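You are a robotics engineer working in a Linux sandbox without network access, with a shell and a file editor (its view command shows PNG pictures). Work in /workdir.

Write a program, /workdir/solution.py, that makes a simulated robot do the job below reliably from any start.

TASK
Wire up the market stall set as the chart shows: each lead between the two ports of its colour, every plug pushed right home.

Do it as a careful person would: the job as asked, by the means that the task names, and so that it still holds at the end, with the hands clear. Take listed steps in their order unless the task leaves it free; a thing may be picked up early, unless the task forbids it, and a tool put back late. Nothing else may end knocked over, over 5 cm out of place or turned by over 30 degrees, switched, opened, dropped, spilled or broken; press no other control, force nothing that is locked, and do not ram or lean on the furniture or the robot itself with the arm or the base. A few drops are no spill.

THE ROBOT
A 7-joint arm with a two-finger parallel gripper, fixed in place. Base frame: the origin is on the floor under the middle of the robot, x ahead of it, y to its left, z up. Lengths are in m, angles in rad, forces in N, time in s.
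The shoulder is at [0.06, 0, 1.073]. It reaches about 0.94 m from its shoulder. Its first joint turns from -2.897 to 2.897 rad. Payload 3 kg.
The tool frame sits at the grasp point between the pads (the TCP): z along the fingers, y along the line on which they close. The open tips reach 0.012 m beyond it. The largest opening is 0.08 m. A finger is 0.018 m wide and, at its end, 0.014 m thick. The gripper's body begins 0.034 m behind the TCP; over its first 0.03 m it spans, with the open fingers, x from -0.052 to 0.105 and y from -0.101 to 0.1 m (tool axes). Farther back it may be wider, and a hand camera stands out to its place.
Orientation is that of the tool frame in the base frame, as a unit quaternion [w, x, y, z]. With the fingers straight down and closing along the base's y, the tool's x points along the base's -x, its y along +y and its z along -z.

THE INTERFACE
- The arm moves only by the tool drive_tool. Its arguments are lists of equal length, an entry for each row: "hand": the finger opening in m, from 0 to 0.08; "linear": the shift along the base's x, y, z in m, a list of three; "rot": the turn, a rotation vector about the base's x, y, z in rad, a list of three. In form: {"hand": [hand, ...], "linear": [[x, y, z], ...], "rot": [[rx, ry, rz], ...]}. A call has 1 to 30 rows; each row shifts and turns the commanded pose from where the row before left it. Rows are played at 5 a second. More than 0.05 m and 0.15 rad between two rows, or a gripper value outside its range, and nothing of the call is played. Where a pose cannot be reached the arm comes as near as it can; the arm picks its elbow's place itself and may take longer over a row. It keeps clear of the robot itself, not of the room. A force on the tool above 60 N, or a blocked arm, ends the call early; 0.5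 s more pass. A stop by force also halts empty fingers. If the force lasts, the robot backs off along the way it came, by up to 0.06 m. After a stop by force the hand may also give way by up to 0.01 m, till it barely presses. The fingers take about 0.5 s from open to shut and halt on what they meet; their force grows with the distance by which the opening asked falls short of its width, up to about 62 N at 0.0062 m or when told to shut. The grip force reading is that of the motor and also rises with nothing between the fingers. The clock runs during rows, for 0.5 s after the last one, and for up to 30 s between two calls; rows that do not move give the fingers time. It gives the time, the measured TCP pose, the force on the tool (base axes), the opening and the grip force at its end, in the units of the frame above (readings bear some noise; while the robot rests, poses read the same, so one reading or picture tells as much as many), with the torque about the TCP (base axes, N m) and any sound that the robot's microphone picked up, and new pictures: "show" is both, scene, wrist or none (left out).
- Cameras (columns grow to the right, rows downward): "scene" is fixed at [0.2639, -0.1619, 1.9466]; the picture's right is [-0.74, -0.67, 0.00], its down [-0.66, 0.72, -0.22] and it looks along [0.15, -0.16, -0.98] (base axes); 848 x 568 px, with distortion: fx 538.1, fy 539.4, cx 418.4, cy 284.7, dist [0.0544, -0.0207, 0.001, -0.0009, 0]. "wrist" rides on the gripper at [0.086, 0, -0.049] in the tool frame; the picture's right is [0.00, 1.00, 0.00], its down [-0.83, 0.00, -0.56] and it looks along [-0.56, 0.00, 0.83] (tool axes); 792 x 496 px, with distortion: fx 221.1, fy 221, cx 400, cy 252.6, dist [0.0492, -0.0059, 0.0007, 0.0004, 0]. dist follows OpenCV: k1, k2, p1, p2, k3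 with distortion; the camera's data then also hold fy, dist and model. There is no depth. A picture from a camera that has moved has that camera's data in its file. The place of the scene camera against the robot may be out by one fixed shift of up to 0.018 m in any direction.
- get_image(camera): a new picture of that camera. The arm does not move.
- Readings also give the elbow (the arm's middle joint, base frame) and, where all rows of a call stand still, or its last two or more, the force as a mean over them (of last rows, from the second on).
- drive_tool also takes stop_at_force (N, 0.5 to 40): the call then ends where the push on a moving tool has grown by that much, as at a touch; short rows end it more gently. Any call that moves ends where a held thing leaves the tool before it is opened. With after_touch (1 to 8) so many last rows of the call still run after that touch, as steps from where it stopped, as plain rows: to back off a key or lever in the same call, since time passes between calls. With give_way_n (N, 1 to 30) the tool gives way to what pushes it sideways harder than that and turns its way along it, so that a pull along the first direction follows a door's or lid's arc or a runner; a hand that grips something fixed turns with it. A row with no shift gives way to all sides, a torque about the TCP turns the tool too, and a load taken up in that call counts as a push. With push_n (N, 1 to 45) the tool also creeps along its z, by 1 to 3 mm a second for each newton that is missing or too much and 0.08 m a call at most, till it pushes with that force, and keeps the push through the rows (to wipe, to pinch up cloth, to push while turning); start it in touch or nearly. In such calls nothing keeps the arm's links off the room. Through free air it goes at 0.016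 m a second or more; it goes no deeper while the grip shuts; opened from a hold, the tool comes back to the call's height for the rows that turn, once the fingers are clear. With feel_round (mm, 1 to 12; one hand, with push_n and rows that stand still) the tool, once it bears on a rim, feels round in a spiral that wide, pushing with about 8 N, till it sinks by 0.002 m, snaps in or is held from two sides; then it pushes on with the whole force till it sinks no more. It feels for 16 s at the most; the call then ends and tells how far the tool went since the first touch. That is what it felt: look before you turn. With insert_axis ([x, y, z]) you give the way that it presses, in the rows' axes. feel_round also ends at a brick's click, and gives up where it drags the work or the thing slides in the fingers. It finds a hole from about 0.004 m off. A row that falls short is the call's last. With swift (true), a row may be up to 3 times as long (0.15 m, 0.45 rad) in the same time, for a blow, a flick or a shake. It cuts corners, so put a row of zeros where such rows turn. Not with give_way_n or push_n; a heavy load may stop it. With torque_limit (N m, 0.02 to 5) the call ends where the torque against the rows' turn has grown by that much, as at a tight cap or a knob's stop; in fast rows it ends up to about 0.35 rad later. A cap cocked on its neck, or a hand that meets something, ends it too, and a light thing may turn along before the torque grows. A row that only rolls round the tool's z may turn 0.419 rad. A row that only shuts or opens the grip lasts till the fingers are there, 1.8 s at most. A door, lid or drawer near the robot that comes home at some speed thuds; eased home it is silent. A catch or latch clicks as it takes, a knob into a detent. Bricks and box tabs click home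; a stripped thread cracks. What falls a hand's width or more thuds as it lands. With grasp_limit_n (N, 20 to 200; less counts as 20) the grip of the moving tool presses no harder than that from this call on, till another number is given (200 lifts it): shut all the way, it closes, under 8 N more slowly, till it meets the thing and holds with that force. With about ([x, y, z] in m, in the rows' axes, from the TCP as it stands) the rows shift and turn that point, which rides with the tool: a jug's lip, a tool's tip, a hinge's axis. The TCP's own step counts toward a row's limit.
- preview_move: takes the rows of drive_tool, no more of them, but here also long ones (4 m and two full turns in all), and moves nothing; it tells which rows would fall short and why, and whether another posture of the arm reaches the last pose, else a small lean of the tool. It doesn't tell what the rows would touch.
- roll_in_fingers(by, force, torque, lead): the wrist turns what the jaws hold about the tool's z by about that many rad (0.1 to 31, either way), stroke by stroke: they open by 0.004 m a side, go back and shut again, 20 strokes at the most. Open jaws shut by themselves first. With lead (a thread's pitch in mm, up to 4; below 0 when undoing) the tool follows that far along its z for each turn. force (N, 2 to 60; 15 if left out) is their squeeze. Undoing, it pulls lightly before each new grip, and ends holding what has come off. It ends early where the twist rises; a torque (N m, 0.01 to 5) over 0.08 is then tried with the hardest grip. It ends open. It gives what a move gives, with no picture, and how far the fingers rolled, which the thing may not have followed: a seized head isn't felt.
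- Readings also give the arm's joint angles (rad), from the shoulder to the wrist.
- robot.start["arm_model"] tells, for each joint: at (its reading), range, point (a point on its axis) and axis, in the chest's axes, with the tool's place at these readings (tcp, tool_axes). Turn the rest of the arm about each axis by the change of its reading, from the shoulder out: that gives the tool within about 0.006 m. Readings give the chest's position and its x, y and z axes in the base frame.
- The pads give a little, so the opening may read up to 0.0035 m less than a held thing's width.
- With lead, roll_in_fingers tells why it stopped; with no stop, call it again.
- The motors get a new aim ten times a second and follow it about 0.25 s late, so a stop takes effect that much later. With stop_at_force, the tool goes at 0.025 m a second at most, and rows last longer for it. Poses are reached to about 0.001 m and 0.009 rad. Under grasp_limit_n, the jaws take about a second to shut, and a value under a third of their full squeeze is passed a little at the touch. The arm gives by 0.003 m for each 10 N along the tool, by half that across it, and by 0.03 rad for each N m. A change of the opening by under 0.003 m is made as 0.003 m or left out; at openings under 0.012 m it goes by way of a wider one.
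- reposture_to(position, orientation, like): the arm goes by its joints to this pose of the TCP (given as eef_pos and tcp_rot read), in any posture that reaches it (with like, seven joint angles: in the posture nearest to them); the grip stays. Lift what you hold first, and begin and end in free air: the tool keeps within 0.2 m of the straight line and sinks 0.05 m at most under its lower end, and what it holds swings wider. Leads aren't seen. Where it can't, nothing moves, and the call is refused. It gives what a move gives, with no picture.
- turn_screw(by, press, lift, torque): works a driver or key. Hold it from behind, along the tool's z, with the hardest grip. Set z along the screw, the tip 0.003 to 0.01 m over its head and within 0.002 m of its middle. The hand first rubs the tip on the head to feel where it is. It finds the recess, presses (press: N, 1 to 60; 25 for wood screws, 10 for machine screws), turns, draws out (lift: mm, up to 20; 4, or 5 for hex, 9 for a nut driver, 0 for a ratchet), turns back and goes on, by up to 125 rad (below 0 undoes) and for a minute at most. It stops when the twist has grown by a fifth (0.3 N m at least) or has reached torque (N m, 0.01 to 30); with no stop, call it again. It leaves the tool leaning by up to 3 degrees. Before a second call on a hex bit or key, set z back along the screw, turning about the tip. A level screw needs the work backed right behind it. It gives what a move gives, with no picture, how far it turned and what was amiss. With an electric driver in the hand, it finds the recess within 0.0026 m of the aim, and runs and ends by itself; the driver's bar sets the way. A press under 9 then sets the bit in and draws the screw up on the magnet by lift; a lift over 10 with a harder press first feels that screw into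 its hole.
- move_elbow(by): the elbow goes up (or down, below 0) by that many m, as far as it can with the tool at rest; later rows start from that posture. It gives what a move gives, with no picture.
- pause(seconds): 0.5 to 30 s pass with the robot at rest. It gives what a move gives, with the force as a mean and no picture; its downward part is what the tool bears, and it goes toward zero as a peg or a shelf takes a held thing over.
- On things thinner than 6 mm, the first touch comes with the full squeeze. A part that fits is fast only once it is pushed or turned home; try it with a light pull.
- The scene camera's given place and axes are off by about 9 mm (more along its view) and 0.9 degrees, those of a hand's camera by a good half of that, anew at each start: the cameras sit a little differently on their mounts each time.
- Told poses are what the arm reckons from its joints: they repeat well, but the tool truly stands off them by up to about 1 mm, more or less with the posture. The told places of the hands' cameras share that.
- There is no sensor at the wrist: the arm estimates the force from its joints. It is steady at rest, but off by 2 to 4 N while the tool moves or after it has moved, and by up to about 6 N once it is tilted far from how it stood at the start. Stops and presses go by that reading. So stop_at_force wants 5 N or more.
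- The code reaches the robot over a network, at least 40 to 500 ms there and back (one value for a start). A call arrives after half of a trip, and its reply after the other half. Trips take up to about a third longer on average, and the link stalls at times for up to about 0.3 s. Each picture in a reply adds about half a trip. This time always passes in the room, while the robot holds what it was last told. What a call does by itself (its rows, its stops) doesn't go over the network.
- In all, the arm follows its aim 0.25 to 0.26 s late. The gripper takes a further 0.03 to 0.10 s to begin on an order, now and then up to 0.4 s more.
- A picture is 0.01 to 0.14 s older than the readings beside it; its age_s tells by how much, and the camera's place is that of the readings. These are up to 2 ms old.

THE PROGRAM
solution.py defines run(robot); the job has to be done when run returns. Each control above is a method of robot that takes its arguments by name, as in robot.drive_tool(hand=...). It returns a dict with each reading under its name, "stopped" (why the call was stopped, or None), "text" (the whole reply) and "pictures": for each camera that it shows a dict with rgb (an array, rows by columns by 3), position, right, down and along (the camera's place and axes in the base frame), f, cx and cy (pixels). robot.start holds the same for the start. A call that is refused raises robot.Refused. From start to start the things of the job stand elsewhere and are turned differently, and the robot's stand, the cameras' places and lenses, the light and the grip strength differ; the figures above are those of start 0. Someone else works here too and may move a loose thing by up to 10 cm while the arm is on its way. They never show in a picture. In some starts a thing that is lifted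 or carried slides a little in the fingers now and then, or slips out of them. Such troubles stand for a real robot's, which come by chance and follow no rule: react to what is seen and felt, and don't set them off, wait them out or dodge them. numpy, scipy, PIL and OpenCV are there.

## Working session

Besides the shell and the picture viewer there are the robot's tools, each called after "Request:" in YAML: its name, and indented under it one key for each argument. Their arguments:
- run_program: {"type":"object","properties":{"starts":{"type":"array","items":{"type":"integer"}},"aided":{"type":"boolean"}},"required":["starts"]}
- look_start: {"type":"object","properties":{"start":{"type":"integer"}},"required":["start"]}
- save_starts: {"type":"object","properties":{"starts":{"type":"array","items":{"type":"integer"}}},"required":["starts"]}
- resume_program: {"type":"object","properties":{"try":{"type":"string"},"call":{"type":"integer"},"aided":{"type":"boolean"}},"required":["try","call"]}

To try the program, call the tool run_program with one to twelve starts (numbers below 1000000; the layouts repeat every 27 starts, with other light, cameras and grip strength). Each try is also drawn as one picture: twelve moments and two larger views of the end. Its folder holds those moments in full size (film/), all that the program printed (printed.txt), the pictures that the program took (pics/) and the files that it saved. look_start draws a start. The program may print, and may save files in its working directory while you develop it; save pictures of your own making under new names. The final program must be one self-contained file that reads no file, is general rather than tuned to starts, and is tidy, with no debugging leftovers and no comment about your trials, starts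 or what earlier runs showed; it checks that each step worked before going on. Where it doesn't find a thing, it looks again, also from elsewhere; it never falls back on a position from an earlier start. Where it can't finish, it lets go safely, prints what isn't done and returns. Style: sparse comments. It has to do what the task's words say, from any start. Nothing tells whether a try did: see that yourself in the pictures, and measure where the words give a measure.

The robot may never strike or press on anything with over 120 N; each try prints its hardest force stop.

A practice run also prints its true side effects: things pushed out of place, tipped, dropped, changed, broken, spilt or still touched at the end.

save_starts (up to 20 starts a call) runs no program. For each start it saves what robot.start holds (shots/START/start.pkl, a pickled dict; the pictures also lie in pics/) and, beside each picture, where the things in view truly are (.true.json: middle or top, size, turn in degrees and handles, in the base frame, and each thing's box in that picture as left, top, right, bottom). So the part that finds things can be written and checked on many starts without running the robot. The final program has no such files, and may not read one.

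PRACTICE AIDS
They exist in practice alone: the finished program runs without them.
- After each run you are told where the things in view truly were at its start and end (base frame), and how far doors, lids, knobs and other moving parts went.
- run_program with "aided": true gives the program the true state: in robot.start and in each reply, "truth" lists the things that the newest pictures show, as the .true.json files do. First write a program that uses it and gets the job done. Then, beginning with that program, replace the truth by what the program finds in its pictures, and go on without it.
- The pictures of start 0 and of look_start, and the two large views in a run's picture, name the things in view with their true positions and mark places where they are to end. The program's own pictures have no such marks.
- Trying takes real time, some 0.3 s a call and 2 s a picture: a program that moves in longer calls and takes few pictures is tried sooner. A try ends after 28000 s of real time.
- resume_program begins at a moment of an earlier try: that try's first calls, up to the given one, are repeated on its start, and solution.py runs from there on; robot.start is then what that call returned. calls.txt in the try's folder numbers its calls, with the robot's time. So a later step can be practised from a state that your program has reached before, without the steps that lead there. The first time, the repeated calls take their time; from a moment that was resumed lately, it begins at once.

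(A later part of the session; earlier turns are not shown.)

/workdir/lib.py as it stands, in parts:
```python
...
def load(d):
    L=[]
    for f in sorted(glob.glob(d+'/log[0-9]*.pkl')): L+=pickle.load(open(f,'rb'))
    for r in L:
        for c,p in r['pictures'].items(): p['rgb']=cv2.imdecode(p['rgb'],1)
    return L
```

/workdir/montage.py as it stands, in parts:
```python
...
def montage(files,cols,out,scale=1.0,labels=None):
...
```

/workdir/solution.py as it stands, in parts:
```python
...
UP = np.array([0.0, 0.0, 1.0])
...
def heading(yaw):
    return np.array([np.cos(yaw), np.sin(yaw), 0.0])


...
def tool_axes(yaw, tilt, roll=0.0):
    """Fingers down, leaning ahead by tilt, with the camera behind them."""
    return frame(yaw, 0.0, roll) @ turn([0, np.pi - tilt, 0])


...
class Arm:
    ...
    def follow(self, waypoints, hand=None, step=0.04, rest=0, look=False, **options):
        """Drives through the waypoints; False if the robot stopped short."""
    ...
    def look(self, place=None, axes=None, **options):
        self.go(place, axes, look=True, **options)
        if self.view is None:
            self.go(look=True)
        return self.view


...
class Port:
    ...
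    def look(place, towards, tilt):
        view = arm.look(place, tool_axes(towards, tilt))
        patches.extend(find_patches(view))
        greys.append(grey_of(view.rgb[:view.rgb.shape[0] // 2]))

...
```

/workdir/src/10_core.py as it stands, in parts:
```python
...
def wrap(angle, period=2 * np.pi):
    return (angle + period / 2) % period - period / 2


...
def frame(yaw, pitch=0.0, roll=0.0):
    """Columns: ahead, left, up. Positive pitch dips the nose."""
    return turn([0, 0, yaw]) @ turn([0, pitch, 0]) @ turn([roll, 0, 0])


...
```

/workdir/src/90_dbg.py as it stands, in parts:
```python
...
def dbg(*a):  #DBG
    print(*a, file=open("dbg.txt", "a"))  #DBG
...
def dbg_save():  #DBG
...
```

```bash
cd /workdir && cat src/25_calib.py src/30_leads.py src/40_arm.py src/50_survey.py src/90_dbg.py lib.py
```

```text
def group_patches(patches, level):
    """Sightings of one port together; what is far above the table is no port."""
    groups = []
    for patch in sorted(patches, key=lambda p: np.linalg.norm(p["pose"][:3] - p["view"].place)):
        place = patch["pose"][:3]
        if abs(place[2] - level - PORT_HEIGHT) > 0.05 or np.linalg.norm(place - patch["view"].place) > 0.48:
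            continue
        gaps = [np.linalg.norm(group[0]["pose"][:3] - place) for group in groups]
        if min(gaps, default=1) < 0.028:
            groups[int(np.argmin(gaps))].append(patch)
        elif min(gaps, default=1) > 0.042:
            groups.append([patch])
    return groups


def adjust(groups, lens, calibrate):
    """Port poses from all their sightings, and with calibrate the camera's error on its mount too."""
    patches = [patch for group in groups for patch in group]
    owner = np.repeat(np.arange(len(groups)), [len(group) for group in groups])
    places = np.array([p["view"].told_place for p in patches])
    axes = np.array([p["view"].told_axes for p in patches])
    quads = np.array([p["quad"] for p in patches])
    outward = np.sign(quads - quads.mean(1, keepdims=True))

    def misfit(x):
        error = x[:6] if calibrate else lens.error
        ports = x[6:].reshape(-1, 5)
        corners = np.array([patch_corners(port) for port in ports])[owner]
        c = (np.einsum("nkj,nji->nki", corners - places[:, None], axes) - error[:3]) @ turn(error[3:])
        off = patches[0]["view"].to_pixels(c[..., :2] / c[..., 2:]) + outward * ports[owner, 4, None, None] - quads
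        shift = off.mean(1, keepdims=True)
        return np.r_[shift.ravel(), 0.7 * (off - shift).ravel(), 10 * x[:6], 0.3 * ports[:, 4]]

    guess = np.r_[lens.error, np.ravel([[*group[0]["pose"], 0] for group in groups])]
    x = least_squares(misfit, guess, loss="soft_l1", f_scale=0.3, x_scale="jac", max_nfev=25).x
    if calibrate:
        lens.error = x[:6]
    return x[6:].reshape(-1, 5)[:, :4]


def unlikeness(group, colour):
    """Print and light shift a port's hue a good deal, so the size of its hole counts as well."""
    near = group[:3]
    hue, hole = np.median([p["hue"] for p in near]), np.median([p["hole"] for p in near])
    return ((hue - KINDS[colour].hue) / 14) ** 2 + ((hole - KINDS[colour].hole) / 16) ** 2


def name_ports(groups):
    """For each colour, the indices of its two ports."""
    names = [colour for colour in KINDS for _ in range(2)]
    cost = np.array([[unlikeness(group, colour) for colour in names] for group in groups])
    pairs = {colour: [] for colour in KINDS}
    for i, j in zip(*linear_sum_assignment(np.minimum(cost, 30))):
        if cost[i, j] < 20:
            pairs[names[j]].append(i)

    def strain(pair, colour):
        span = np.linalg.norm(groups[pair[0]][0]["pose"][:3] - groups[pair[1]][0]["pose"][:3])
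        return sum(unlikeness(groups[i], colour) for i in pair) + 200 * max(span - LEAD_SPAN, 0)

    alike = pairs["orange"] + pairs["yellow"]
    if len(alike) == 4:
        best = min(itertools.permutations(alike), key=lambda p: strain(p[:2], "orange") + strain(p[2:], "yellow"))
        pairs["orange"], pairs["yellow"] = list(best[:2]), list(best[2:])
    return pairs


def row_frame(points):
    """Middle and heading of a row of points; the heading points across it, away from the robot."""
    middle = points.mean(0)
    across = np.linalg.svd((points - middle)[:, :2], full_matrices=False)[2][1]
    return middle, bearing(across * np.sign(across @ middle[:2]))


# ---------------------------------------------------------------- leads

def lead_pixels(view):
    """Coloured pixels with bare table round them."""
    s, v = view.hsv[..., 1], view.hsv[..., 2]
    bare = cv2.blur(((s < 0.2) & (v > 0.3)).astype(np.float32), (25, 25)) > 0.55
    return {colour: view.mask(kind.hues, 0.33) & bare for colour, kind in KINDS.items()}


def locate_leads(first, second):
    """The level on which two views of the leads agree, and the leads' points on it."""
    seen, again = lead_pixels(first), lead_pixels(second)
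    best = (None, np.zeros((0, 3)))
    for z in np.arange(first.place[2] - 0.65, first.place[2] - 0.15, 0.004):
        points = []
        for colour in KINDS:
            p = first.on_level(np.argwhere(seen[colour])[::2, ::-1], z)
            agree = sample(again[colour].astype(np.float32), second.project(p)) > 0.5
            points.append(p[agree & (np.linalg.norm(p[:, :2], axis=1) < 1.0)])
        points = np.concatenate(points)
        if len(points) > len(best[1]):
            best = (z, points)
    return best[0], np.unique(np.round(best[1] / 0.01), axis=0) * 0.01


# ---------------------------------------------------------------- arm

class Arm:
    def __init__(self, robot):
        self.robot = robot
        self.lens = Lens()
        self.note(robot.start)
        self.aim, self.aim_axes = self.place, self.axes
        self.hand = min(0.08, self.width)
        model = robot.start["arm_model"]
        self.shoulder = np.add(robot.start["chest position"], model["point"][0])

    def note(self, reply):
        self.reply = reply
        self.place = np.array(reply["eef_pos"], float)
        w, x, y, z = reply["tcp_rot"]
        self.axes = Rotation.from_quat([x, y, z, w]).as_matrix()
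        self.width = reply["gripper_width"]
        self.force = np.array(reply.get("mean force", reply["wrist_force"]), float)
        picture = (reply.get("pictures") or {}).get("wrist")
        self.view = View(picture, self.lens) if picture else None
        LOG.append(reply)  #DBG

    def rows_to(self, waypoints, step):
        place, axes, rows = self.aim, self.aim_axes, []
        for goal, goal_axes in waypoints:
            shift = goal - place
            spin = Rotation.from_matrix(goal_axes @ axes.T).as_rotvec()
            count = int(max(np.linalg.norm(shift) / step, np.linalg.norm(spin) / 0.14)) + 1
            rows += [np.r_[shift, spin] / count] * count
            place, axes = goal, goal_axes
        return rows

    def follow(self, waypoints, hand=None, step=0.04, rest=0, look=False, **options):
        """Drives through the waypoints; False if the robot stopped short."""
        if hand is not None:
            self.hand = hand
        rows = self.rows_to(waypoints, step) + [np.zeros(6)] * max(rest, 2 * look)
        while rows:
            part, rows = np.array(rows[:30]), rows[30:]
            show = {"show": "wrist"} if look and not rows else {}
            self.note(self.robot.drive_tool(hand=[self.hand] * len(part), linear=part[:, :3].tolist(),
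                                            rot=part[:, 3:].tolist(), **show, **options))
            dbg_move(self, waypoints, options)  #DBG
            if self.reply["stopped"] or "push_n" in options:
                self.aim, self.aim_axes = self.place, self.axes
                return not self.reply["stopped"]
        self.aim, self.aim_axes = waypoints[-1]
        return True

    def go(self, place=None, axes=None, **options):
        return self.follow([(self.aim if place is None else place, self.aim_axes if axes is None else axes)], **options)

    def look(self, place=None, axes=None, **options):
        self.go(place, axes, look=True, **options)
        if self.view is None:
            self.go(look=True)
        return self.view


# ---------------------------------------------------------------- survey

class Stuck(Exception):
    pass


class Port:
    def __init__(self, colour, pose):
        self.colour = colour
        self.place, self.yaw = pose[:3], pose[3]
        self.roll = 0.0
        self.filled = False


def find_row(arm):
    """The table's rough level, and the middle and heading of the row of leads."""
    first = arm.view or arm.look()
    height = arm.place[2]
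    out = bearing(arm.place - arm.shoulder)
    for azimuth in (None, 0.0, 0.7, -0.7):
        if azimuth is not None:
            out = azimuth
            first = arm.look(np.r_[(arm.shoulder + 0.38 * heading(out))[:2], height], tool_axes(out, 0.0))
        aside = heading(out - np.copysign(np.pi / 2, out))
        second = arm.look(arm.aim + 0.12 * aside, tool_axes(0.5 * out, -0.1), hand=0.08)
        level, points = locate_leads(first, second)
        if len(points) >= 80:
            return (level, *row_frame(points))
    raise Stuck("the leads were not found")


def find_ports(arm):
    level, middle, yaw = find_row(arm)
    middle[2] = level
    arm.lens.white = grey_of(arm.look(middle + frame(yaw) @ [0.06, 0, 0.22], tool_axes(yaw, 0.25)).rgb)
    patches, greys = find_patches(arm.view), []

    def look(place, towards, tilt):
        view = arm.look(place, tool_axes(towards, tilt))
        patches.extend(find_patches(view))
        greys.append(grey_of(view.rgb[:view.rgb.shape[0] // 2]))

    def sighted():
        groups = group_patches(patches, level)
        return groups, np.array([group[0]["pose"] for group in groups]).reshape(-1, 4)

    def complete():
        groups = sighted()[0]
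        return bool(groups) and all(len(pair) == 2 for pair in name_ports(groups).values())

    for side, height in ((0.3, 0.17), (-0.27, 0.17), (0.0, 0.17), (0.42, 0.2), (0.15, 0.2), (-0.15, 0.2), (-0.36, 0.2)):
        poses = sighted()[1]
        if len(poses) >= 3:
            yaw += np.median(wrap(poses[:, 3] - yaw))
            middle += heading(yaw) * (np.median((poses[:, :3] - middle) @ heading(yaw)) - 0.25)
        if not complete():
            look(middle + frame(yaw) @ [0.06, side, height], yaw, 0.4)
    poses = sighted()[1]
    if len(poses) < 2:
        raise Stuck("the ports were not found")

    # Close views with the hand turned various ways tell the camera's error from the ports' places.
    yaw += np.median(wrap(poses[:, 3] - yaw))
    local = poses[:, :3] @ frame(yaw)
    stations = np.linspace(local[:, 1].min() + 0.02, local[:, 1].max() - 0.02, 10)
    if arm.aim @ frame(yaw)[:, 1] > stations.mean():
        stations = stations[::-1]
    swings = [(0.45, 0.25, 0.09), (-0.45, 0.7, 0.055), (0.45, 0.7, 0.055), (-0.45, 0.25, 0.09)]
    for i, side in enumerate(stations):
        swing, tilt, rise = (0.0, 0.5, 0.05) if i in (0, len(stations) - 1) else swings[i % 4]
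        front = local[np.abs(local[:, 1] - side) < 0.2, 0].min(initial=np.median(local[:, 0]))
        target = frame(yaw) @ [front, side, np.median(local[:, 2]) + rise]
        look(target - (0.1 if swing else 0.07) * heading(yaw + swing), yaw + swing, tilt)
    arm.lens.white = np.median(greys, 0)
    groups = sighted()[0]
    poses = adjust(groups, arm.lens, calibrate=True)
    dbg("cal", arm.lens.error, [len(g) for g in groups], [(round(float(g[0]["hue"])), round(float(g[0]["hole"]))) for g in groups])  #DBG
    ports = [Port(colour, poses[i]) for colour, pair in name_ports(groups).items() for i in pair]
    return sorted(ports, key=lambda port: -port.place @ frame(yaw)[:, 1])


LOG = []  #DBG
def dbg(*a):  #DBG
    print(*a, file=open("dbg.txt", "a"))  #DBG
def dbg_move(a, wp, options):  #DBG
    r = a.reply  #DBG
    dbg("   #%d t=%.1f" % (len(LOG) - 1, r["time"]), np.round(a.place, 4), "err", np.round((a.place - wp[-1][0]) * 1e3, 1), "F", a.force, "w", a.width, r["grip_force"], "P" if a.view else "", r["stopped"] or "", {k: v for k, v in r.items() if k not in LOG[0] and k not in ("mean force", "truth") and "joints allow" not in k} or "")  #DBG
def dbg_save():  #DBG
    import pickle  #DBG
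    out = []  #DBG
    for r in LOG:  #DBG
        r = dict(r)  #DBG
        r["pictures"] = {c: dict(p, rgb=cv2.imencode(".png", p["rgb"])[1]) for c, p in (r.get("pictures") or {}).items()}  #DBG
        out.append(r)  #DBG
    for i in range(0, len(out), 50):  #DBG
        pickle.dump(out[i:i + 50], open("log%02d.pkl" % (i // 50), "wb"))  #DBG
import glob,pickle,sys
exec(''.join(open(f).read() for f in sorted(glob.glob('/workdir/src/*.py'))))
from montage import montage
np.set_printoptions(suppress=True, linewidth=200, precision=4)
def load(d):
    L=[]
    for f in sorted(glob.glob(d+'/log[0-9]*.pkl')): L+=pickle.load(open(f,'rb'))
    for r in L:
        for c,p in r['pictures'].items(): p['rgb']=cv2.imdecode(p['rgb'],1)
    return L
```

```bash
cd /workdir && cat exp2.py exp3.py montage.py
```

```text
ERR=np.array([0.004864, 0.001207, -0.007675, 0.003288, -0.002767, -0.001788]); X=np.array([[0.59421, -0.3431, 0.77218, -0.36326], [0.64552, -0.2443, 0.77205, -0.23173], [0.65928, -0.1859, 0.7722, -0.22968], [0.68341, -0.08379, 0.77219, -0.23271], [0.71094, 0.03306, 0.77211, -0.23154], [0.72477, 0.09136, 0.77213, -0.23401], [0.73857, 0.14988, 0.77212, -0.23456], [0.76501, 0.26168, 0.77216, -0.23229], [0.77877, 0.32018, 0.7722, -0.23235], [0.79256, 0.46437, 0.77229, -0.08423]])
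def run(robot):
    np.set_printoptions(suppress=True, linewidth=200)
    try: go(robot)
    finally: dbg_save()
def go(robot):
    a = Arm(robot); a.lens.error=ERR; z=0.7322
    for tilt in (0.52,0.8):
        dbg('touch',tilt)
        a.go(np.array([0.66,0.58,z+0.07]),tool_axes(0,tilt),hand=0.03)
        a.go(np.array([0.66,0.58,z+0.005]),step=0.002,stop_at_force=6)
        a.go(rest=2)
        a.go(a.aim+0.06*UP)
    def truth():
        d=robot.get_image(camera='scene'); LOG.append(d); return d['truth']
    for name,near,pi,nose in (('orange',(0.59,0.37),8,.013),('orange',(0.611,0.454),9,.013),('blue',(0.649,0.267),7,.009),('blue',(0.65,0.181),6,.009),('red',(0.493,-0.143),1,.01),('red',(0.515,-0.3),0,.01)):
        t=min((t for t in truth() if t['name']==name+' plug' and t['centre'][2]<z+0.03),key=lambda t:np.hypot(*(np.array(t['centre'][:2])-near)))
        dbg('====',t)
        yaw=np.radians(t['yaw']+90); rear=np.array(t['centre'])-heading(yaw)*(t['size'][2]/2-0.010)
        g=rear+0.003*heading(yaw); g[2]=z+0.0165; A=tool_axes(yaw,0.52)
        a.look(g+0.05*UP,A,hand=0.03)
        a.look(g,step=0.015)
        a.look(hand=0.0,rest=3)
        a.look(g+0.06*UP,step=0.02)
        p=X[pi,:3]; py=X[pi,3]; f=heading(py); dz=g[2]-z-t['size'][1]/2
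        home=p-0.025*f+dz*UP; dbg('home',home)
        a.look(home-0.05*f+0.04*UP,tool_axes(py,0.52),step=0.02)
        a.look(home-(nose+0.004)*f,step=0.015)
        home=home+a.aim-a.place
        for s in np.arange(-nose-0.001,0.0071,0.002):
            a.go(home+s*f,rest=2)
            dbg('      s=%.0f'%(s*1e3),np.round((a.place-(p-0.025*f+dz*UP))@frame(py)*1e3,1),np.round(a.force@frame(py),1))
            if a.force@f<-35: break
        a.look()
        dbg([t for t in truth() if t['name']==name+' plug'])
        a.go(a.place)
        a.look(hand=0.03)
        a.look(a.aim+0.05*UP-0.02*f,step=0.02)
        a.go(a.aim+0.03*UP-0.05*f)
def run(robot):
    np.set_printoptions(suppress=True, linewidth=200)
    try: go(robot)
    finally: dbg_save()
def go(robot):
    import pickle
    a = Arm(robot)
    P=find_ports(a)
    yaw=np.median([p.yaw for p in P]);F=frame(yaw);z=np.median([p.place[2] for p in P])-0.04
    print(''.join(p.colour[0] for p in P),len(LOG),np.round((P[0].place-P[1].place)@F*1e3),round(np.degrees(P[0].yaw-yaw)),np.round((P[-1].place-P[-2].place)@F*1e3),round(np.degrees(P[-1].yaw-yaw)))
    pickle.dump(dict(error=a.lens.error,white=a.lens.white,ports=[(p.colour,p.place,p.yaw) for p in P],n=len(LOG)),open('survey.pkl','wb'))
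    c=P[4].place.copy();c[2]=z
    S=np.linspace(-0.38,0.34,6)
    if (a.aim-c)@F[:,1]>0:S=S[::-1]
    for s in S: a.look(c+F@[-0.16,s,0.16],tool_axes(yaw,0))
import cv2,numpy as np,sys
def montage(files,cols,out,scale=1.0,labels=None):
    ims=[cv2.imread(f) if isinstance(f,str) else f for f in files]
    ims=[cv2.resize(i,None,fx=scale,fy=scale,interpolation=cv2.INTER_AREA if scale<1 else cv2.INTER_CUBIC) for i in ims]
    h=max(i.shape[0] for i in ims);w=max(i.shape[1] for i in ims)
    rows=(len(ims)+cols-1)//cols
    M=np.zeros((rows*h,cols*w,3),np.uint8)
    for k,i in enumerate(ims):
        r,c=divmod(k,cols)
        if labels: cv2.putText(i,str(labels[k]),(5,20),0,0.6,(0,255,255),2)
        M[r*h:r*h+i.shape[0],c*w:c*w+i.shape[1]]=i
    cv2.imwrite(out,M)
```

```bash
cd /workdir && ls runs/009_start7 runs/009_start7/pics runs/009_start7/film && cat runs/009_start7/dbg.txt | cut -c1-220 && cat > t7.py <<'E'
from lib import *
L=load('runs/009_start7')
ims=[r['pictures']['wrist']['rgb'][::-1,::-1,::-1].copy() for r in L if 'wrist' in r['pictures']]
montage(ims[:9],3,'viz/a.png',0.65,labels=list(range(9)))
montage(ims[9:21],3,'viz/b.png',0.65,labels=list(range(9,21)))
for t in L[0]['truth']: print({k:t[k] for k in t if k!='box'})
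E
python t7.py
```

```text
runs/009_start7:
calls.txt
dbg.txt
film
film.png
log00.pkl
pics
printed.txt
solution.py
survey.pkl

runs/009_start7/film:
00_0s.png
01_8s.png
02_14s.png
03_14s.png
04_20s.png
05_27s.png
06_33s.png
07_38s.png
08_46s.png
09_46s.png
10_52s.png
11_56s.png

runs/009_start7/pics:
000_scene.json
000_scene.png
000_wrist.json
000_wrist.png
001_wrist.json
001_wrist.png
002_wrist.json
002_wrist.png
003_wrist.json
003_wrist.png
005_wrist.json
005_wrist.png
006_wrist.json
006_wrist.png
008_wrist.json
008_wrist.png
009_wrist.json
009_wrist.png
011_wrist.json
011_wrist.png
012_wrist.json
012_wrist.png
013_wrist.json
013_wrist.png
015_wrist.json
015_wrist.png
016_wrist.json
016_wrist.png
018_wrist.json
018_wrist.png
019_wrist.json
019_wrist.png
021_wrist.json
021_wrist.png
022_wrist.json
022_wrist.png
023_wrist.json
023_wrist.png
025_wrist.json
025_wrist.png
026_wrist.json
026_wrist.png
027_wrist.json
027_wrist.png
029_wrist.json
029_wrist.png
030_wrist.json
030_wrist.png
   #1 t=1.8 [ 0.5143 -0.0845  1.054 ] err [ 0.2 -0.  -0.3] F [-2.1   1.07  0.65] w 0.0801 0.0 P  
   #2 t=4.6 [ 0.6263 -0.0589  0.9489] err [ 0.2  0.  -0.3] F [-0.39  1.61 -0.16] w 0.0801 0.0 P  
   #3 t=7.6 [0.7533 0.2152 0.9   ] err [0.3 0.2 0.8] F [-1.54  1.62 -0.71] w 0.0801 0.1 P  
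   #4 t=11.8 [ 0.4279 -0.2552  0.8998] err [ 0.3 -0.6  0.6] F [-1.39  1.56 -0.11] w 0.0801 0.0 P  
   #5 t=14.4 [ 0.5888 -0.0381  0.8993] err [ 0.3 -0.1  0.1] F [-2.    1.38  0.46] w 0.0801 0.0 P  
   #6 t=17.9 [0.8348 0.3016 0.9289] err [ 0.1 -0.7 -0.3] F [-1.83  1.18  0.92] w 0.0801 0.2 P  
   #7 t=19.9 [0.838  0.2191 0.8233] err [ 0.6 -1.3  0.3] F [-1.4   0.35 -0.52] w 0.0801 0.1 P  
   #8 t=21.9 [0.8039 0.2063 0.829 ] err [ 0.7 -1.   1. ] F [-1.89  0.79  0.19] w 0.0801 0.0 P  
   #9 t=24.5 [0.7094 0.0757 0.8283] err [ 0.5 -1.1  0.3] F [-2.6   2.2   1.38] w 0.0801 0.1 P  
   #10 t=27.3 [0.7653 0.0504 0.8634] err [ 0.6 -1.9  0.4] F [-2.07 -0.79  0.24] w 0.0801 0.1 P  
   #11 t=29.9 [ 0.6709 -0.0803  0.8636] err [ 0.6 -2.   0.6] F [-1.99  3.09  0.8 ] w 0.0801 0.1 P  
   #12 t=32.6 [ 0.6782 -0.0701  0.8283] err [ 0.3 -2.3  0.3] F [-1.46 -0.06  1.56] w 0.0801 0.0 P  
   #13 t=35.6 [ 0.5837 -0.201   0.8288] err [ 0.2 -2.6  0.8] F [-2.23  3.03  0.8 ] w 0.0801 0.1 P  
   #14 t=38.4 [ 0.5913 -0.1903  0.8645] err [ 0.2 -2.4  1.5] F [-1.23  0.76 -0.72] w 0.0801 0.1 P  
   #15 t=41.0 [ 0.4961 -0.3213  0.8635] err [-0.6 -2.8  0.5] F [-1.63  2.48  0.65] w 0.0801 0.1 P  
   #16 t=43.1 [ 0.4996 -0.3618  0.8235] err [-0.2 -3.3  0.5] F [-1.32  2.2   1.09] w 0.0801 0.1 P  
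cal [-0.00172166  0.00183355 -0.00398681  0.00027457 -0.00704157 -0.00600347] [12, 6, 9, 8, 6, 11, 9, 9, 9, 1] [(219, 98), (24, 129), (122, 91), (39, 142), (-3, 51), (115, 91), (44, 133), (16, 143), (216, 102), (24, 84)]
   #17 t=46.2 [ 0.4365 -0.314   0.8905] err [-0.3 -2.7  0.1] F [-0.74  1.36  1.62] w 0.0801 0.1 P  
   #18 t=48.1 [ 0.519  -0.1961  0.8905] err [ 0.1 -3.1  0.1] F [-1.69  2.77 -0.81] w 0.0801 0.0 P  
   #19 t=50.0 [ 0.6009 -0.077   0.8909] err [-0.2 -2.3  0.5] F [-0.8   1.89  1.24] w 0.0801 0.1 P  
   #20 t=52.0 [0.6829 0.0417 0.8905] err [-0.3 -1.8  0.1] F [-1.75  2.49 -0.19] w 0.0801 0.0 P  
   #21 t=53.9 [0.7645 0.1599 0.8906] err [-0.9 -1.9  0.2] F [-0.93  1.8   1.  ] w 0.0801 0.0 P  
   #22 t=55.6 [0.8277 0.2507 0.8902] err [-19.8 -29.4  -0.2] F [-1.5  1.5  0.6] w 0.0801 0.1 P  {'out of reach, approached as far as the arm can': 'row 4 (row 4: the arm is stretched; short by 0.033 m and 0.0 rad)'}
{'name': 'orange lead', 'centre': [0.673, 0.229, 0.734], 'corners': [[0.636, 0.284, 0.732], [0.603, 0.208, 0.732], [0.749, 0.164, 0.739], [0.782, 0.246, 0.738]], 'top_z': 0.739}
{'name': 'orange plug', 'centre': [0.805, 0.24, 0.738], 'size': [0.015, 0.015, 0.051], 'yaw': -105.0, 'tilt': 90, 'foot_top_z': [0.73, 0.745]}
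{'name': 'orange plug', 'centre': [0.772, 0.159, 0.738], 'size': [0.015, 0.015, 0.051], 'yaw': -101.0, 'tilt': 88, 'foot_top_z': [0.73, 0.746]}
{'name': 'blue lead', 'centre': [0.638, 0.146, 0.735], 'corners': [[0.569, 0.168, 0.736], [0.681, 0.051, 0.736], [0.74, 0.114, 0.735], [0.611, 0.214, 0.736]], 'top_z': 0.737}
{'name': 'blue plug', 'centre': [0.756, 0.099, 0.735], 'size': [0.017, 0.01, 0.047], 'yaw': -132.0, 'tilt': 90, 'foot_top_z': [0.73, 0.74]}
{'name': 'blue plug', 'centre': [0.697, 0.037, 0.736], 'size': [0.017, 0.01, 0.047], 'yaw': -131.0, 'tilt': 88, 'foot_top_z': [0.73, 0.742]}
{'name': 'green lead', 'centre': [0.595, 0.077, 0.733], 'corners': [[0.541, 0.127, 0.732], [0.59, -0.028, 0.735], [0.671, 0.003, 0.735], [0.601, 0.152, 0.732]], 'top_z': 0.735}
{'name': 'green plug', 'centre': [0.678, -0.017, 0.735], 'size': [0.017, 0.01, 0.047], 'yaw': -159.0, 'tilt': 90, 'foot_top_z': [0.73, 0.74]}
{'name': 'green plug', 'centre': [0.598, -0.048, 0.735], 'size': [0.017, 0.01, 0.047], 'yaw': -159.0, 'tilt': 90, 'foot_top_z': [0.73, 0.74]}
{'name': 'yellow lead', 'centre': [0.421, -0.128, 0.733], 'corners': [[0.35, -0.116, 0.732], [0.467, -0.222, 0.738], [0.522, -0.158, 0.738], [0.401, -0.061, 0.732]], 'top_z': 0.738}
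{'name': 'yellow plug', 'centre': [0.539, -0.173, 0.738], 'size': [0.015, 0.015, 0.051], 'yaw': -131.0, 'tilt': 90, 'foot_top_z': [0.73, 0.745]}
{'name': 'yellow plug', 'centre': [0.484, -0.239, 0.738], 'size': [0.015, 0.015, 0.051], 'yaw': -134.0, 'tilt': 90, 'foot_top_z': [0.73, 0.745]}
{'name': 'red lead', 'centre': [0.402, -0.15, 0.734], 'corners': [[0.334, -0.123, 0.735], [0.438, -0.252, 0.736], [0.497, -0.191, 0.736], [0.39, -0.08, 0.735]], 'top_z': 0.736}
{'name': 'red plug', 'centre': [0.512, -0.206, 0.736], 'size': [0.012, 0.012, 0.048], 'yaw': -134.0, 'tilt': 90, 'foot_top_z': [0.73, 0.742]}
{'name': 'red plug', 'centre': [0.453, -0.268, 0.736], 'size': [0.012, 0.012, 0.048], 'yaw': -137.0, 'tilt': 90, 'foot_top_z': [0.73, 0.742]}
```

View /workdir/viz/a.png

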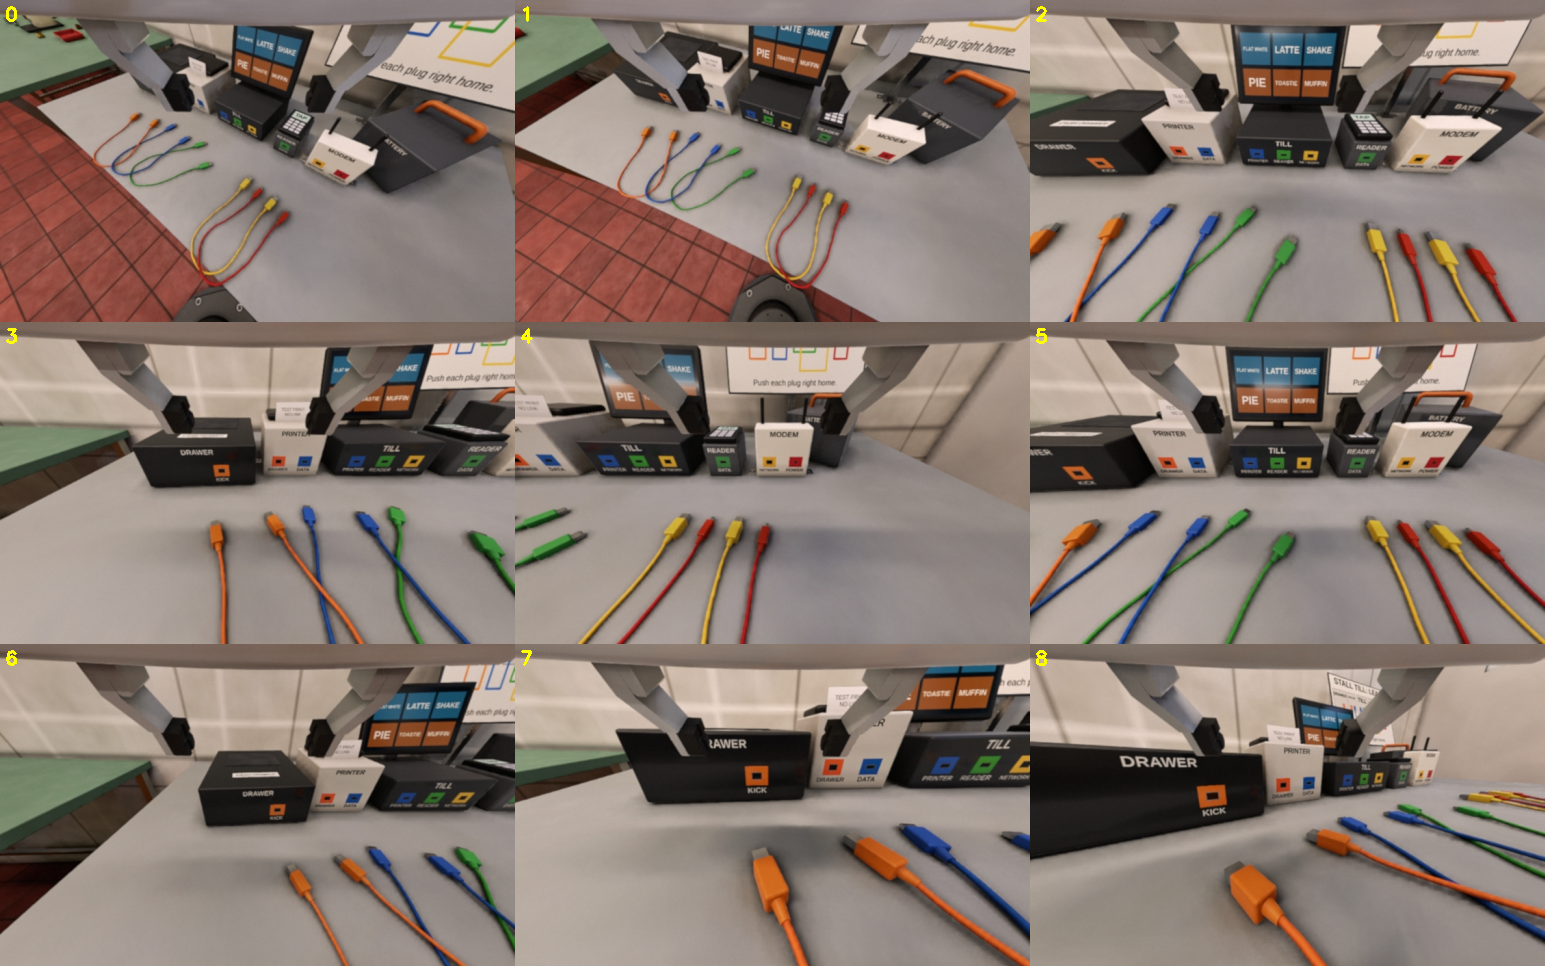

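View /workdir/runs/009_start7/film.png

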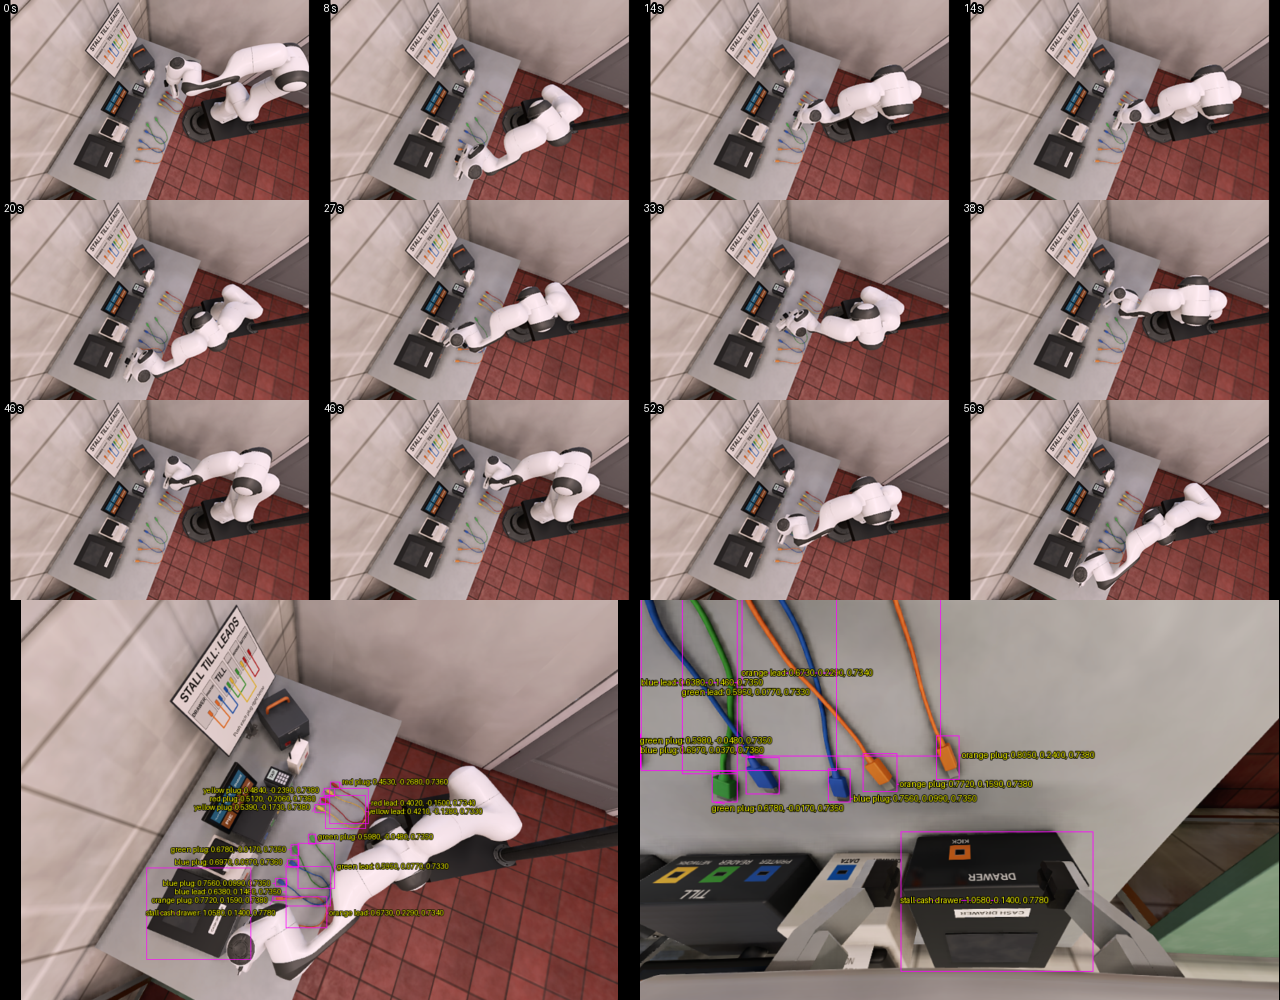

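```bash
cd /workdir && cat shots/7/pics/000_scene.true.json | python -c "
import json,sys
d=json.load(sys.stdin)
for t in (d if isinstance(d,list) else d['things']):
    if 'lead' not in t['name'] and 'plug' not in t['name']: print(t)
"; cat shots/34/pics/000_scene.true.json | python -c "
import json,sys
d=json.load(sys.stdin)
for t in (d if isinstance(d,list) else d['things']):
    if 'lead' not in t['name'] and 'plug' not in t['name']: print(t)
"; python - <<'E'
import cv2
from montage import montage
montage([cv2.imread(f'/workdir/shots/{s}/pics/000_wrist.png')[::-1,::-1].copy() for s in (7,34,8,35)],2,'/workdir/viz/a.png',1.0,labels=[7,34,8,35])
E
```

```text
(no output)
```

View /workdir/viz/a.png

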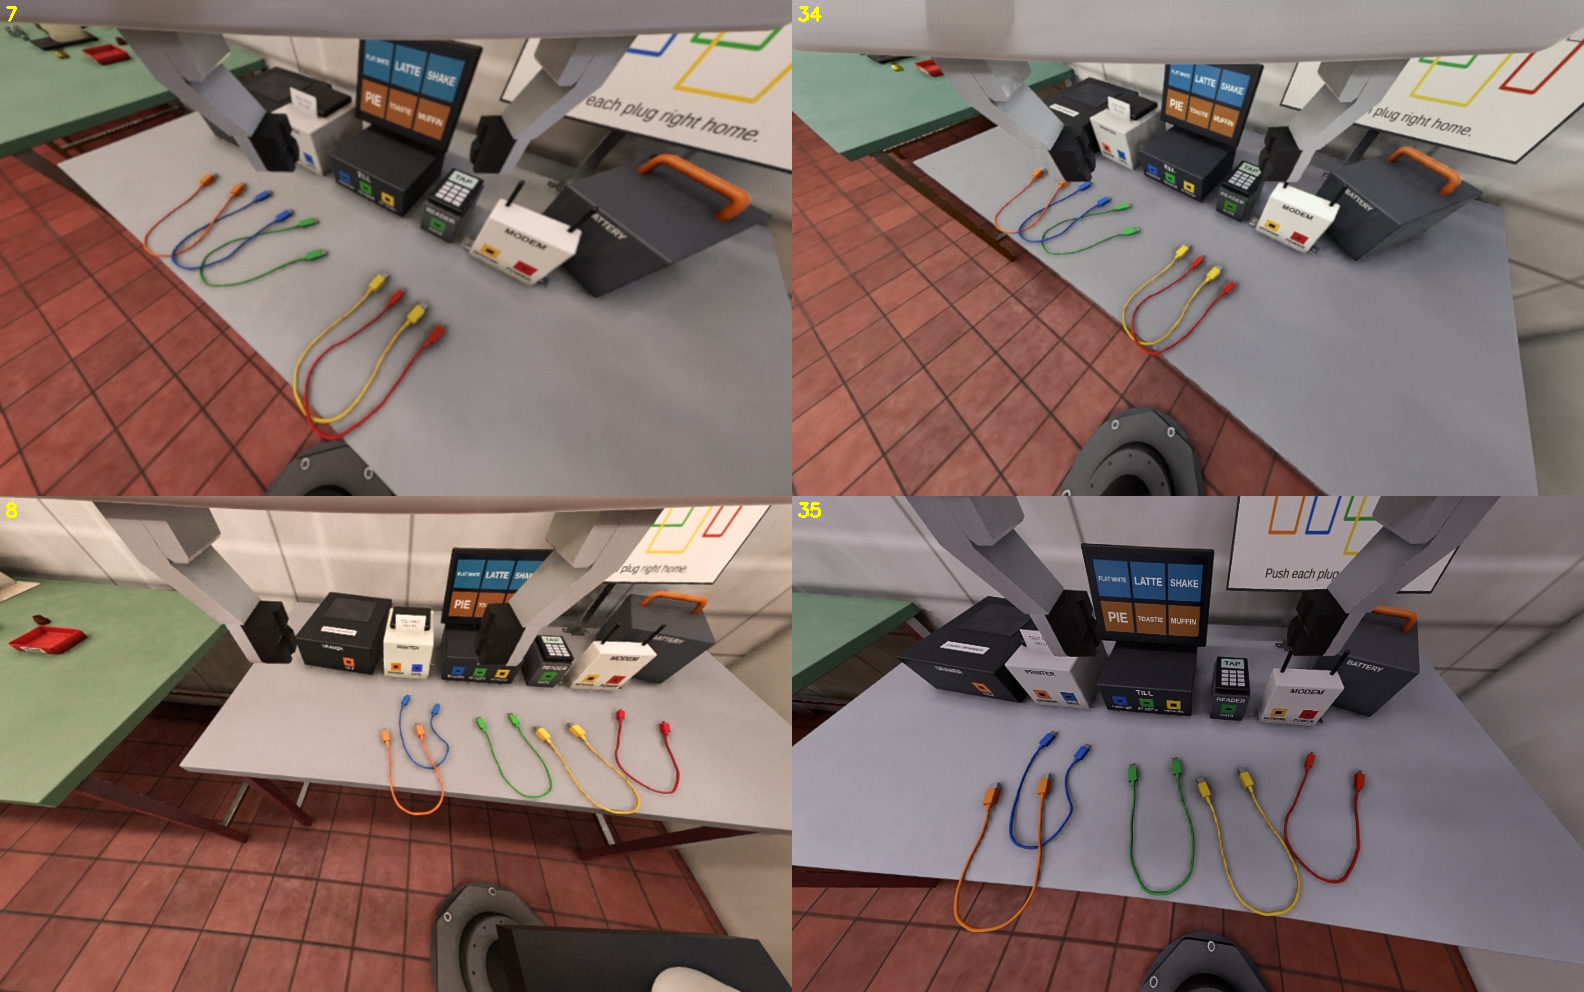

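```bash
cd /workdir && cat > t7.py <<'E'
from lib import *
import re
for d in sorted(glob.glob('runs/009*')+glob.glob('runs/010*'),key=lambda d:int(d.split('start')[1])):
    L=[]
    for f in sorted(glob.glob(d+'/log[0-9]*.pkl')): L+=pickle.load(open(f,'rb'))
    S=pickle.load(open(d+'/survey.pkl','rb'))
    T={}
    for r in L:
        for t in r.get('truth') or []:
            if 'lead' not in t['name'] and 'plug' not in t['name']: T[t['name']]=t
    P=S['ports']; yaw=np.median([p[2] for p in P]); F=frame(yaw)
    y=[p for p in P if p[0]=='yellow'][-1]; o=y[1]-F[:,1]*0.06
    s=d.split('start')[1]
    if s=='7': print(T.keys()); print([T[k] for k in T if 'batt' in k or 'drawer' in k or 'modem' in k])
    for k,t in T.items():
        if 'batt' in k or 'power' in k: print(s,k,np.round((np.array(t['centre'])-o)@F*1e3),round(np.degrees(wrap(np.radians(t['yaw'])-yaw))))
E
python t7.py
```

```text
1 battery pack [  88. -158.   42.] -101
2 battery pack [ 142. -133.   43.] -105
3 battery pack [  82. -140.   44.] -94
4 battery pack [ 104. -118.   43.] -79
5 battery pack [ 137. -144.   44.] -108
6 battery pack [ 117. -163.   44.] -96
dict_keys(['stall till', 'stall cash drawer', 'battery pack'])
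[{'name': 'stall cash drawer', 'centre': [1.058, 0.14, 0.778], 'size': [0.22, 0.28, 0.095], 'yaw': -121.0, 'tilt': 0, 'foot_top_z': [0.73, 0.825]}, {'name': 'battery pack', 'centre': [0.627, -0.605, 0.814], 'size': [0.16, 0.2, 0.167], 'yaw': -157.0, 'tilt': 0, 'foot_top_z': [0.73, 0.898]}]
7 battery pack [ 165. -108.   44.] -122
8 battery pack [ 159. -119.   44.] -112
9 battery pack [ 110. -115.   45.] -75
10 battery pack [  43. -129.   44.] -90
12 battery pack [ 119. -121.   44.] -79
13 battery pack [  87. -138.   45.] -82
14 battery pack [ 124. -116.   44.] -80
15 battery pack [  84. -145.   43.] -90
16 battery pack [ 110. -149.   44.] -90
17 battery pack [ 120. -166.   44.] -101
18 battery pack [ 114. -140.   44.] -83
19 battery pack [ 144. -155.   43.] -103
20 battery pack [ 112. -132.   45.] -84
21 battery pack [  74. -158.   45.] -105
22 battery pack [ 124. -173.   44.] -114
24 battery pack [  90. -175.   44.] -106
25 battery pack [ 139. -129.   44.] -78
26 battery pack [ 150. -131.   43.] -93
```

```bash
cd /workdir && python - <<'E'
from lib import *
S=pickle.load(open('runs/009_start7/survey.pkl','rb'))
print(S['error'].round(5).tolist())
for p in S['ports']: print(p)
E
cat > exp4.py <<'E'
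def run(robot):
    np.set_printoptions(suppress=True, linewidth=200)
    try: go(robot)
    finally: dbg_save()
def go(robot):
    a = Arm(robot); z=0.7305
    def tr():
        for t in a.reply.get('truth') or []:
            if 'batt' in t['name'] or 'drawer' in t['name']: dbg('      ',t)
    c=np.array([0.627,-0.605,z]); by=np.radians(-157+90); yaw=np.radians(-35)
    a.look(c+0.33*UP-0.12*heading(yaw),tool_axes(yaw,0.1),hand=0.08)
    a.look(c+0.25*UP-0.05*heading(by),tool_axes(by,0.0))
    A=tool_axes(by+np.pi/2,0)
    a.look(c+0.25*UP,A,hand=0.05)
    a.go(c+0.156*UP,step=0.01,stop_at_force=8)
    a.look(hand=0.0,rest=3); tr()
    p=a.aim.copy()
    for i in range(1,9):
        if not a.go(p+0.0025*i*UP,rest=3): break
        if a.force[2]<-45: break
    a.look(); tr()
    a.look(a.aim-0.04*heading(yaw+np.pi/2),step=0.004); tr()
    a.follow([(a.aim,tool_axes(by+np.pi/2+0.04*i,0)) for i in range(1,13)],look=True); tr()
    a.look(a.aim-0.04*heading(yaw),step=0.004); tr()
    a.look(np.r_[a.aim[:2],p[2]],step=0.003); tr()
    a.go(hand=0.05,rest=2)
    a.look(a.aim+0.1*UP); tr()
E
cat src/[1-5]*.py src/90_dbg.py exp4.py > solution.py
```

```text
[-0.00172, 0.00183, -0.00399, 0.00027, -0.00704, -0.006]
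('orange', array([0.9175, 0.1794, 0.7704]), np.float64(-0.5471776278356995))
('red', array([0.8708, 0.1561, 0.7962]), np.float64(-0.5626287274458398))
('orange', array([0.8851, 0.0531, 0.7702]), np.float64(-0.6015991545240107))
('blue', array([0.8508, 0.0039, 0.7703]), np.float64(-0.6035359616952216))
('blue', array([ 0.785 , -0.0904,  0.7703]), np.float64(-0.6076396102207177))
('green', array([ 0.7506, -0.1396,  0.7705]), np.float64(-0.6080641411966414))
('yellow', array([ 0.7162, -0.1888,  0.7705]), np.float64(-0.6115954333456017))
('green', array([ 0.6474, -0.2871,  0.7705]), np.float64(-0.6119309559282986))
('yellow', array([ 0.5874, -0.3732,  0.7704]), np.float64(-0.6188260323909333))
('red', array([ 0.5531, -0.4225,  0.7703]), np.float64(-0.6063310420703878))
```

Request:
run_program:
  starts: [7]
  aided: true

```text
start 7: the program ran to its end; ended at 42 s after 20 calls; force stops 0; side effects: none; picture: runs/011_start7/film.png
truly, at the start (base frame, m): orange lead middle [0.673, 0.229, 0.734]; orange plug middle [0.805, 0.24, 0.738], turned -105.0 degrees; orange plug middle [0.772, 0.159, 0.738], turned -101.0 degrees; blue lead middle [0.638, 0.146, 0.735]; blue plug middle [0.756, 0.099, 0.735], turned -132.0 degrees; blue plug middle [0.697, 0.037, 0.736], turned -131.0 degrees; green lead middle [0.595, 0.077, 0.733]; green plug middle [0.678, -0.017, 0.735], turned -159.0 degrees; green plug middle [0.598, -0.048, 0.735], turned -159.0 degrees; yellow lead middle [0.421, -0.128, 0.733]; yellow plug middle [0.539, -0.173, 0.738], turned -131.0 degrees; yellow plug middle [0.484, -0.239, 0.738], turned -134.0 degrees; red lead middle [0.402, -0.15, 0.734]; red plug middle [0.512, -0.206, 0.736], turned -134.0 degrees; red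 plug middle [0.453, -0.268, 0.736], turned -137.0 degrees
truly, at the end (base frame, m): orange lead middle [0.673, 0.229, 0.734]; orange plug middle [0.805, 0.24, 0.738], turned -105.0 degrees; orange plug middle [0.772, 0.159, 0.738], turned -101.0 degrees; blue lead middle [0.638, 0.146, 0.735]; blue plug middle [0.756, 0.099, 0.735], turned -132.0 degrees; blue plug middle [0.697, 0.037, 0.736], turned -131.0 degrees; green lead middle [0.595, 0.077, 0.733]; green plug middle [0.678, -0.017, 0.735], turned -159.0 degrees; green plug middle [0.598, -0.048, 0.735], turned -159.0 degrees; yellow lead middle [0.421, -0.128, 0.733]; yellow plug middle [0.539, -0.173, 0.738], turned -131.0 degrees; yellow plug middle [0.484, -0.239, 0.738], turned -134.0 degrees; red lead middle [0.402, -0.15, 0.734]; red plug middle [0.512, -0.206, 0.736], turned -134.0 degrees; red plug middle [0.453, -0.268, 0.736], turned -137.0 degrees; battery pack middle [0.627, -0.605, 0.814], turned -157.0 degrees
```

```bash
cd /workdir && cat runs/011_start7/dbg.txt | cut -c1-250; cat > show.py <<'E'
from lib import *
d=sys.argv[1]; L=load(d)
idx=[i for i,r in enumerate(L) if 'wrist' in r['pictures']]
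if len(sys.argv)>2:
    sel=eval(sys.argv[2]); idx=[i for i in idx if i in sel]
sc=float(sys.argv[3]) if len(sys.argv)>3 else 0.6
print(idx)
montage([L[i]['pictures']['wrist']['rgb'][::-1,::-1,::-1].copy() for i in idx],int(1600//(792*sc)),'viz/a.png',sc,labels=idx)
E
python show.py runs/011_start7 "range(1,99)"
```

```text
   #1 t=2.8 [ 0.5285 -0.5366  1.0599] err [-0.2 -0.4 -0.6] F [-0.53  2.3   0.46] w 0.0801 0.0 P  
   #2 t=4.9 [ 0.6079 -0.5597  0.9807] err [ 0.4 -0.7  0.2] F [-0.71  1.6  -0.19] w 0.0801 0.0 P  
   #3 t=6.7 [ 0.6134 -0.5754  0.9808] err [-13.6  29.6   0.3] F [-1.9  1.6 -0.5] w 0.0499 0.2 P  {'out of reach, approached as far as the arm can': 'row 5 (row 5: the arm is stretched; short by 0.004 m and 0.07 rad)'}
   #4 t=11.2 [ 0.613  -0.5751  0.8867] err [-14.   29.9   0.2] F [-1.5  0.9 -1. ] w 0.0499 0.0   
   #5 t=12.8 [ 0.6131 -0.575   0.8866] err [-13.9  30.    0.1] F [-1.58  0.88 -0.97] w 0.0 35.2 P  
       {'name': 'battery pack', 'centre': [0.627, -0.605, 0.814], 'size': [0.16, 0.2, 0.167], 'yaw': -157.0, 'tilt': 0, 'foot_top_z': [0.73, 0.898]}
   #6 t=14.3 [ 0.6131 -0.5748  0.8884] err [-13.9  30.2  -0.6] F [-2.36  2.19 -2.15] w 0.0 34.7   
   #7 t=15.7 [ 0.6132 -0.5746  0.8911] err [-13.8  30.4  -0.4] F [-1.48  1.86 -0.56] w 0.0 34.7   
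   #8 t=17.2 [ 0.6131 -0.5748  0.8936] err [-13.9  30.2  -0.4] F [-1.64  1.6   0.97] w 0.0 34.6   
   #9 t=18.6 [ 0.613  -0.5746  0.8961] err [-14.   30.4  -0.4] F [-1.13  1.43  1.17] w 0.0 34.6   
   #10 t=20.0 [ 0.6132 -0.5746  0.8984] err [-13.8  30.4  -0.6] F [-2.3   1.47  0.88] w 0.0 34.4   
   #11 t=21.5 [ 0.6134 -0.5752  0.901 ] err [-13.6  29.8  -0.5] F [-1.24  1.05 -0.1 ] w 0.0 34.7   
   #12 t=22.9 [ 0.6134 -0.5749  0.9034] err [-13.6  30.1  -0.6] F [-1.43  1.31 -0.75] w 0.0 35.2   
   #13 t=24.3 [ 0.6134 -0.5748  0.9058] err [-13.6  30.2  -0.7] F [-0.63  1.03  0.56] w 0.0 34.4   
   #14 t=25.6 [ 0.6134 -0.5748  0.9058] err [-13.6  30.2  -0.7] F [-0.62  1.    0.58] w 0.0 34.8 P  
       {'name': 'battery pack', 'centre': [0.627, -0.605, 0.814], 'size': [0.16, 0.2, 0.167], 'yaw': -157.0, 'tilt': 0, 'foot_top_z': [0.73, 0.898]}
   #15 t=29.0 [ 0.59   -0.6068  0.9061] err [-14.1  31.   -0.4] F [-1.92  2.47  0.4 ] w 0.0 34.2 P  
       {'name': 'battery pack', 'centre': [0.627, -0.605, 0.814], 'size': [0.16, 0.2, 0.167], 'yaw': -157.0, 'tilt': 0, 'foot_top_z': [0.73, 0.898]}
   #16 t=32.5 [ 0.59   -0.6072  0.9067] err [-14.1  30.6   0.2] F [-1.32  1.73  0.96] w 0.0 34.5 P  
       {'name': 'battery pack', 'centre': [0.627, -0.605, 0.814], 'size': [0.16, 0.2, 0.167], 'yaw': -157.0, 'tilt': 0, 'foot_top_z': [0.73, 0.898]}
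   #17 t=35.8 [ 0.5573 -0.5845  0.906 ] err [-14.   30.3  -0.5] F [-0.4   1.79 -0.51] w 0.0 34.2 P  
       {'name': 'battery pack', 'centre': [0.627, -0.605, 0.814], 'size': [0.16, 0.2, 0.167], 'yaw': -157.0, 'tilt': 0, 'foot_top_z': [0.73, 0.898]}
   #18 t=38.3 [ 0.5574 -0.5847  0.8859] err [-13.9  30.1  -0.6] F [-3.05  2.77 -0.06] w 0.0 34.4 P  
       {'name': 'battery pack', 'centre': [0.627, -0.605, 0.814], 'size': [0.16, 0.2, 0.167], 'yaw': -157.0, 'tilt': 0, 'foot_top_z': [0.73, 0.898]}
   #19 t=40.0 [ 0.5575 -0.5847  0.886 ] err [-13.8  30.1  -0.5] F [-3.11  2.94 -0.02] w 0.0502 0.1   
   #20 t=41.6 [ 0.5573 -0.5848  0.9863] err [-14.   30.   -0.2] F [-0.98  2.13  0.46] w 0.0502 0.1 P  
       {'name': 'battery pack', 'centre': [0.627, -0.605, 0.814], 'size': [0.16, 0.2, 0.167], 'yaw': -157.0, 'tilt': 0, 'foot_top_z': [0.73, 0.898]}
[1, 2, 3, 5, 14, 15, 16, 17, 18, 20]
```

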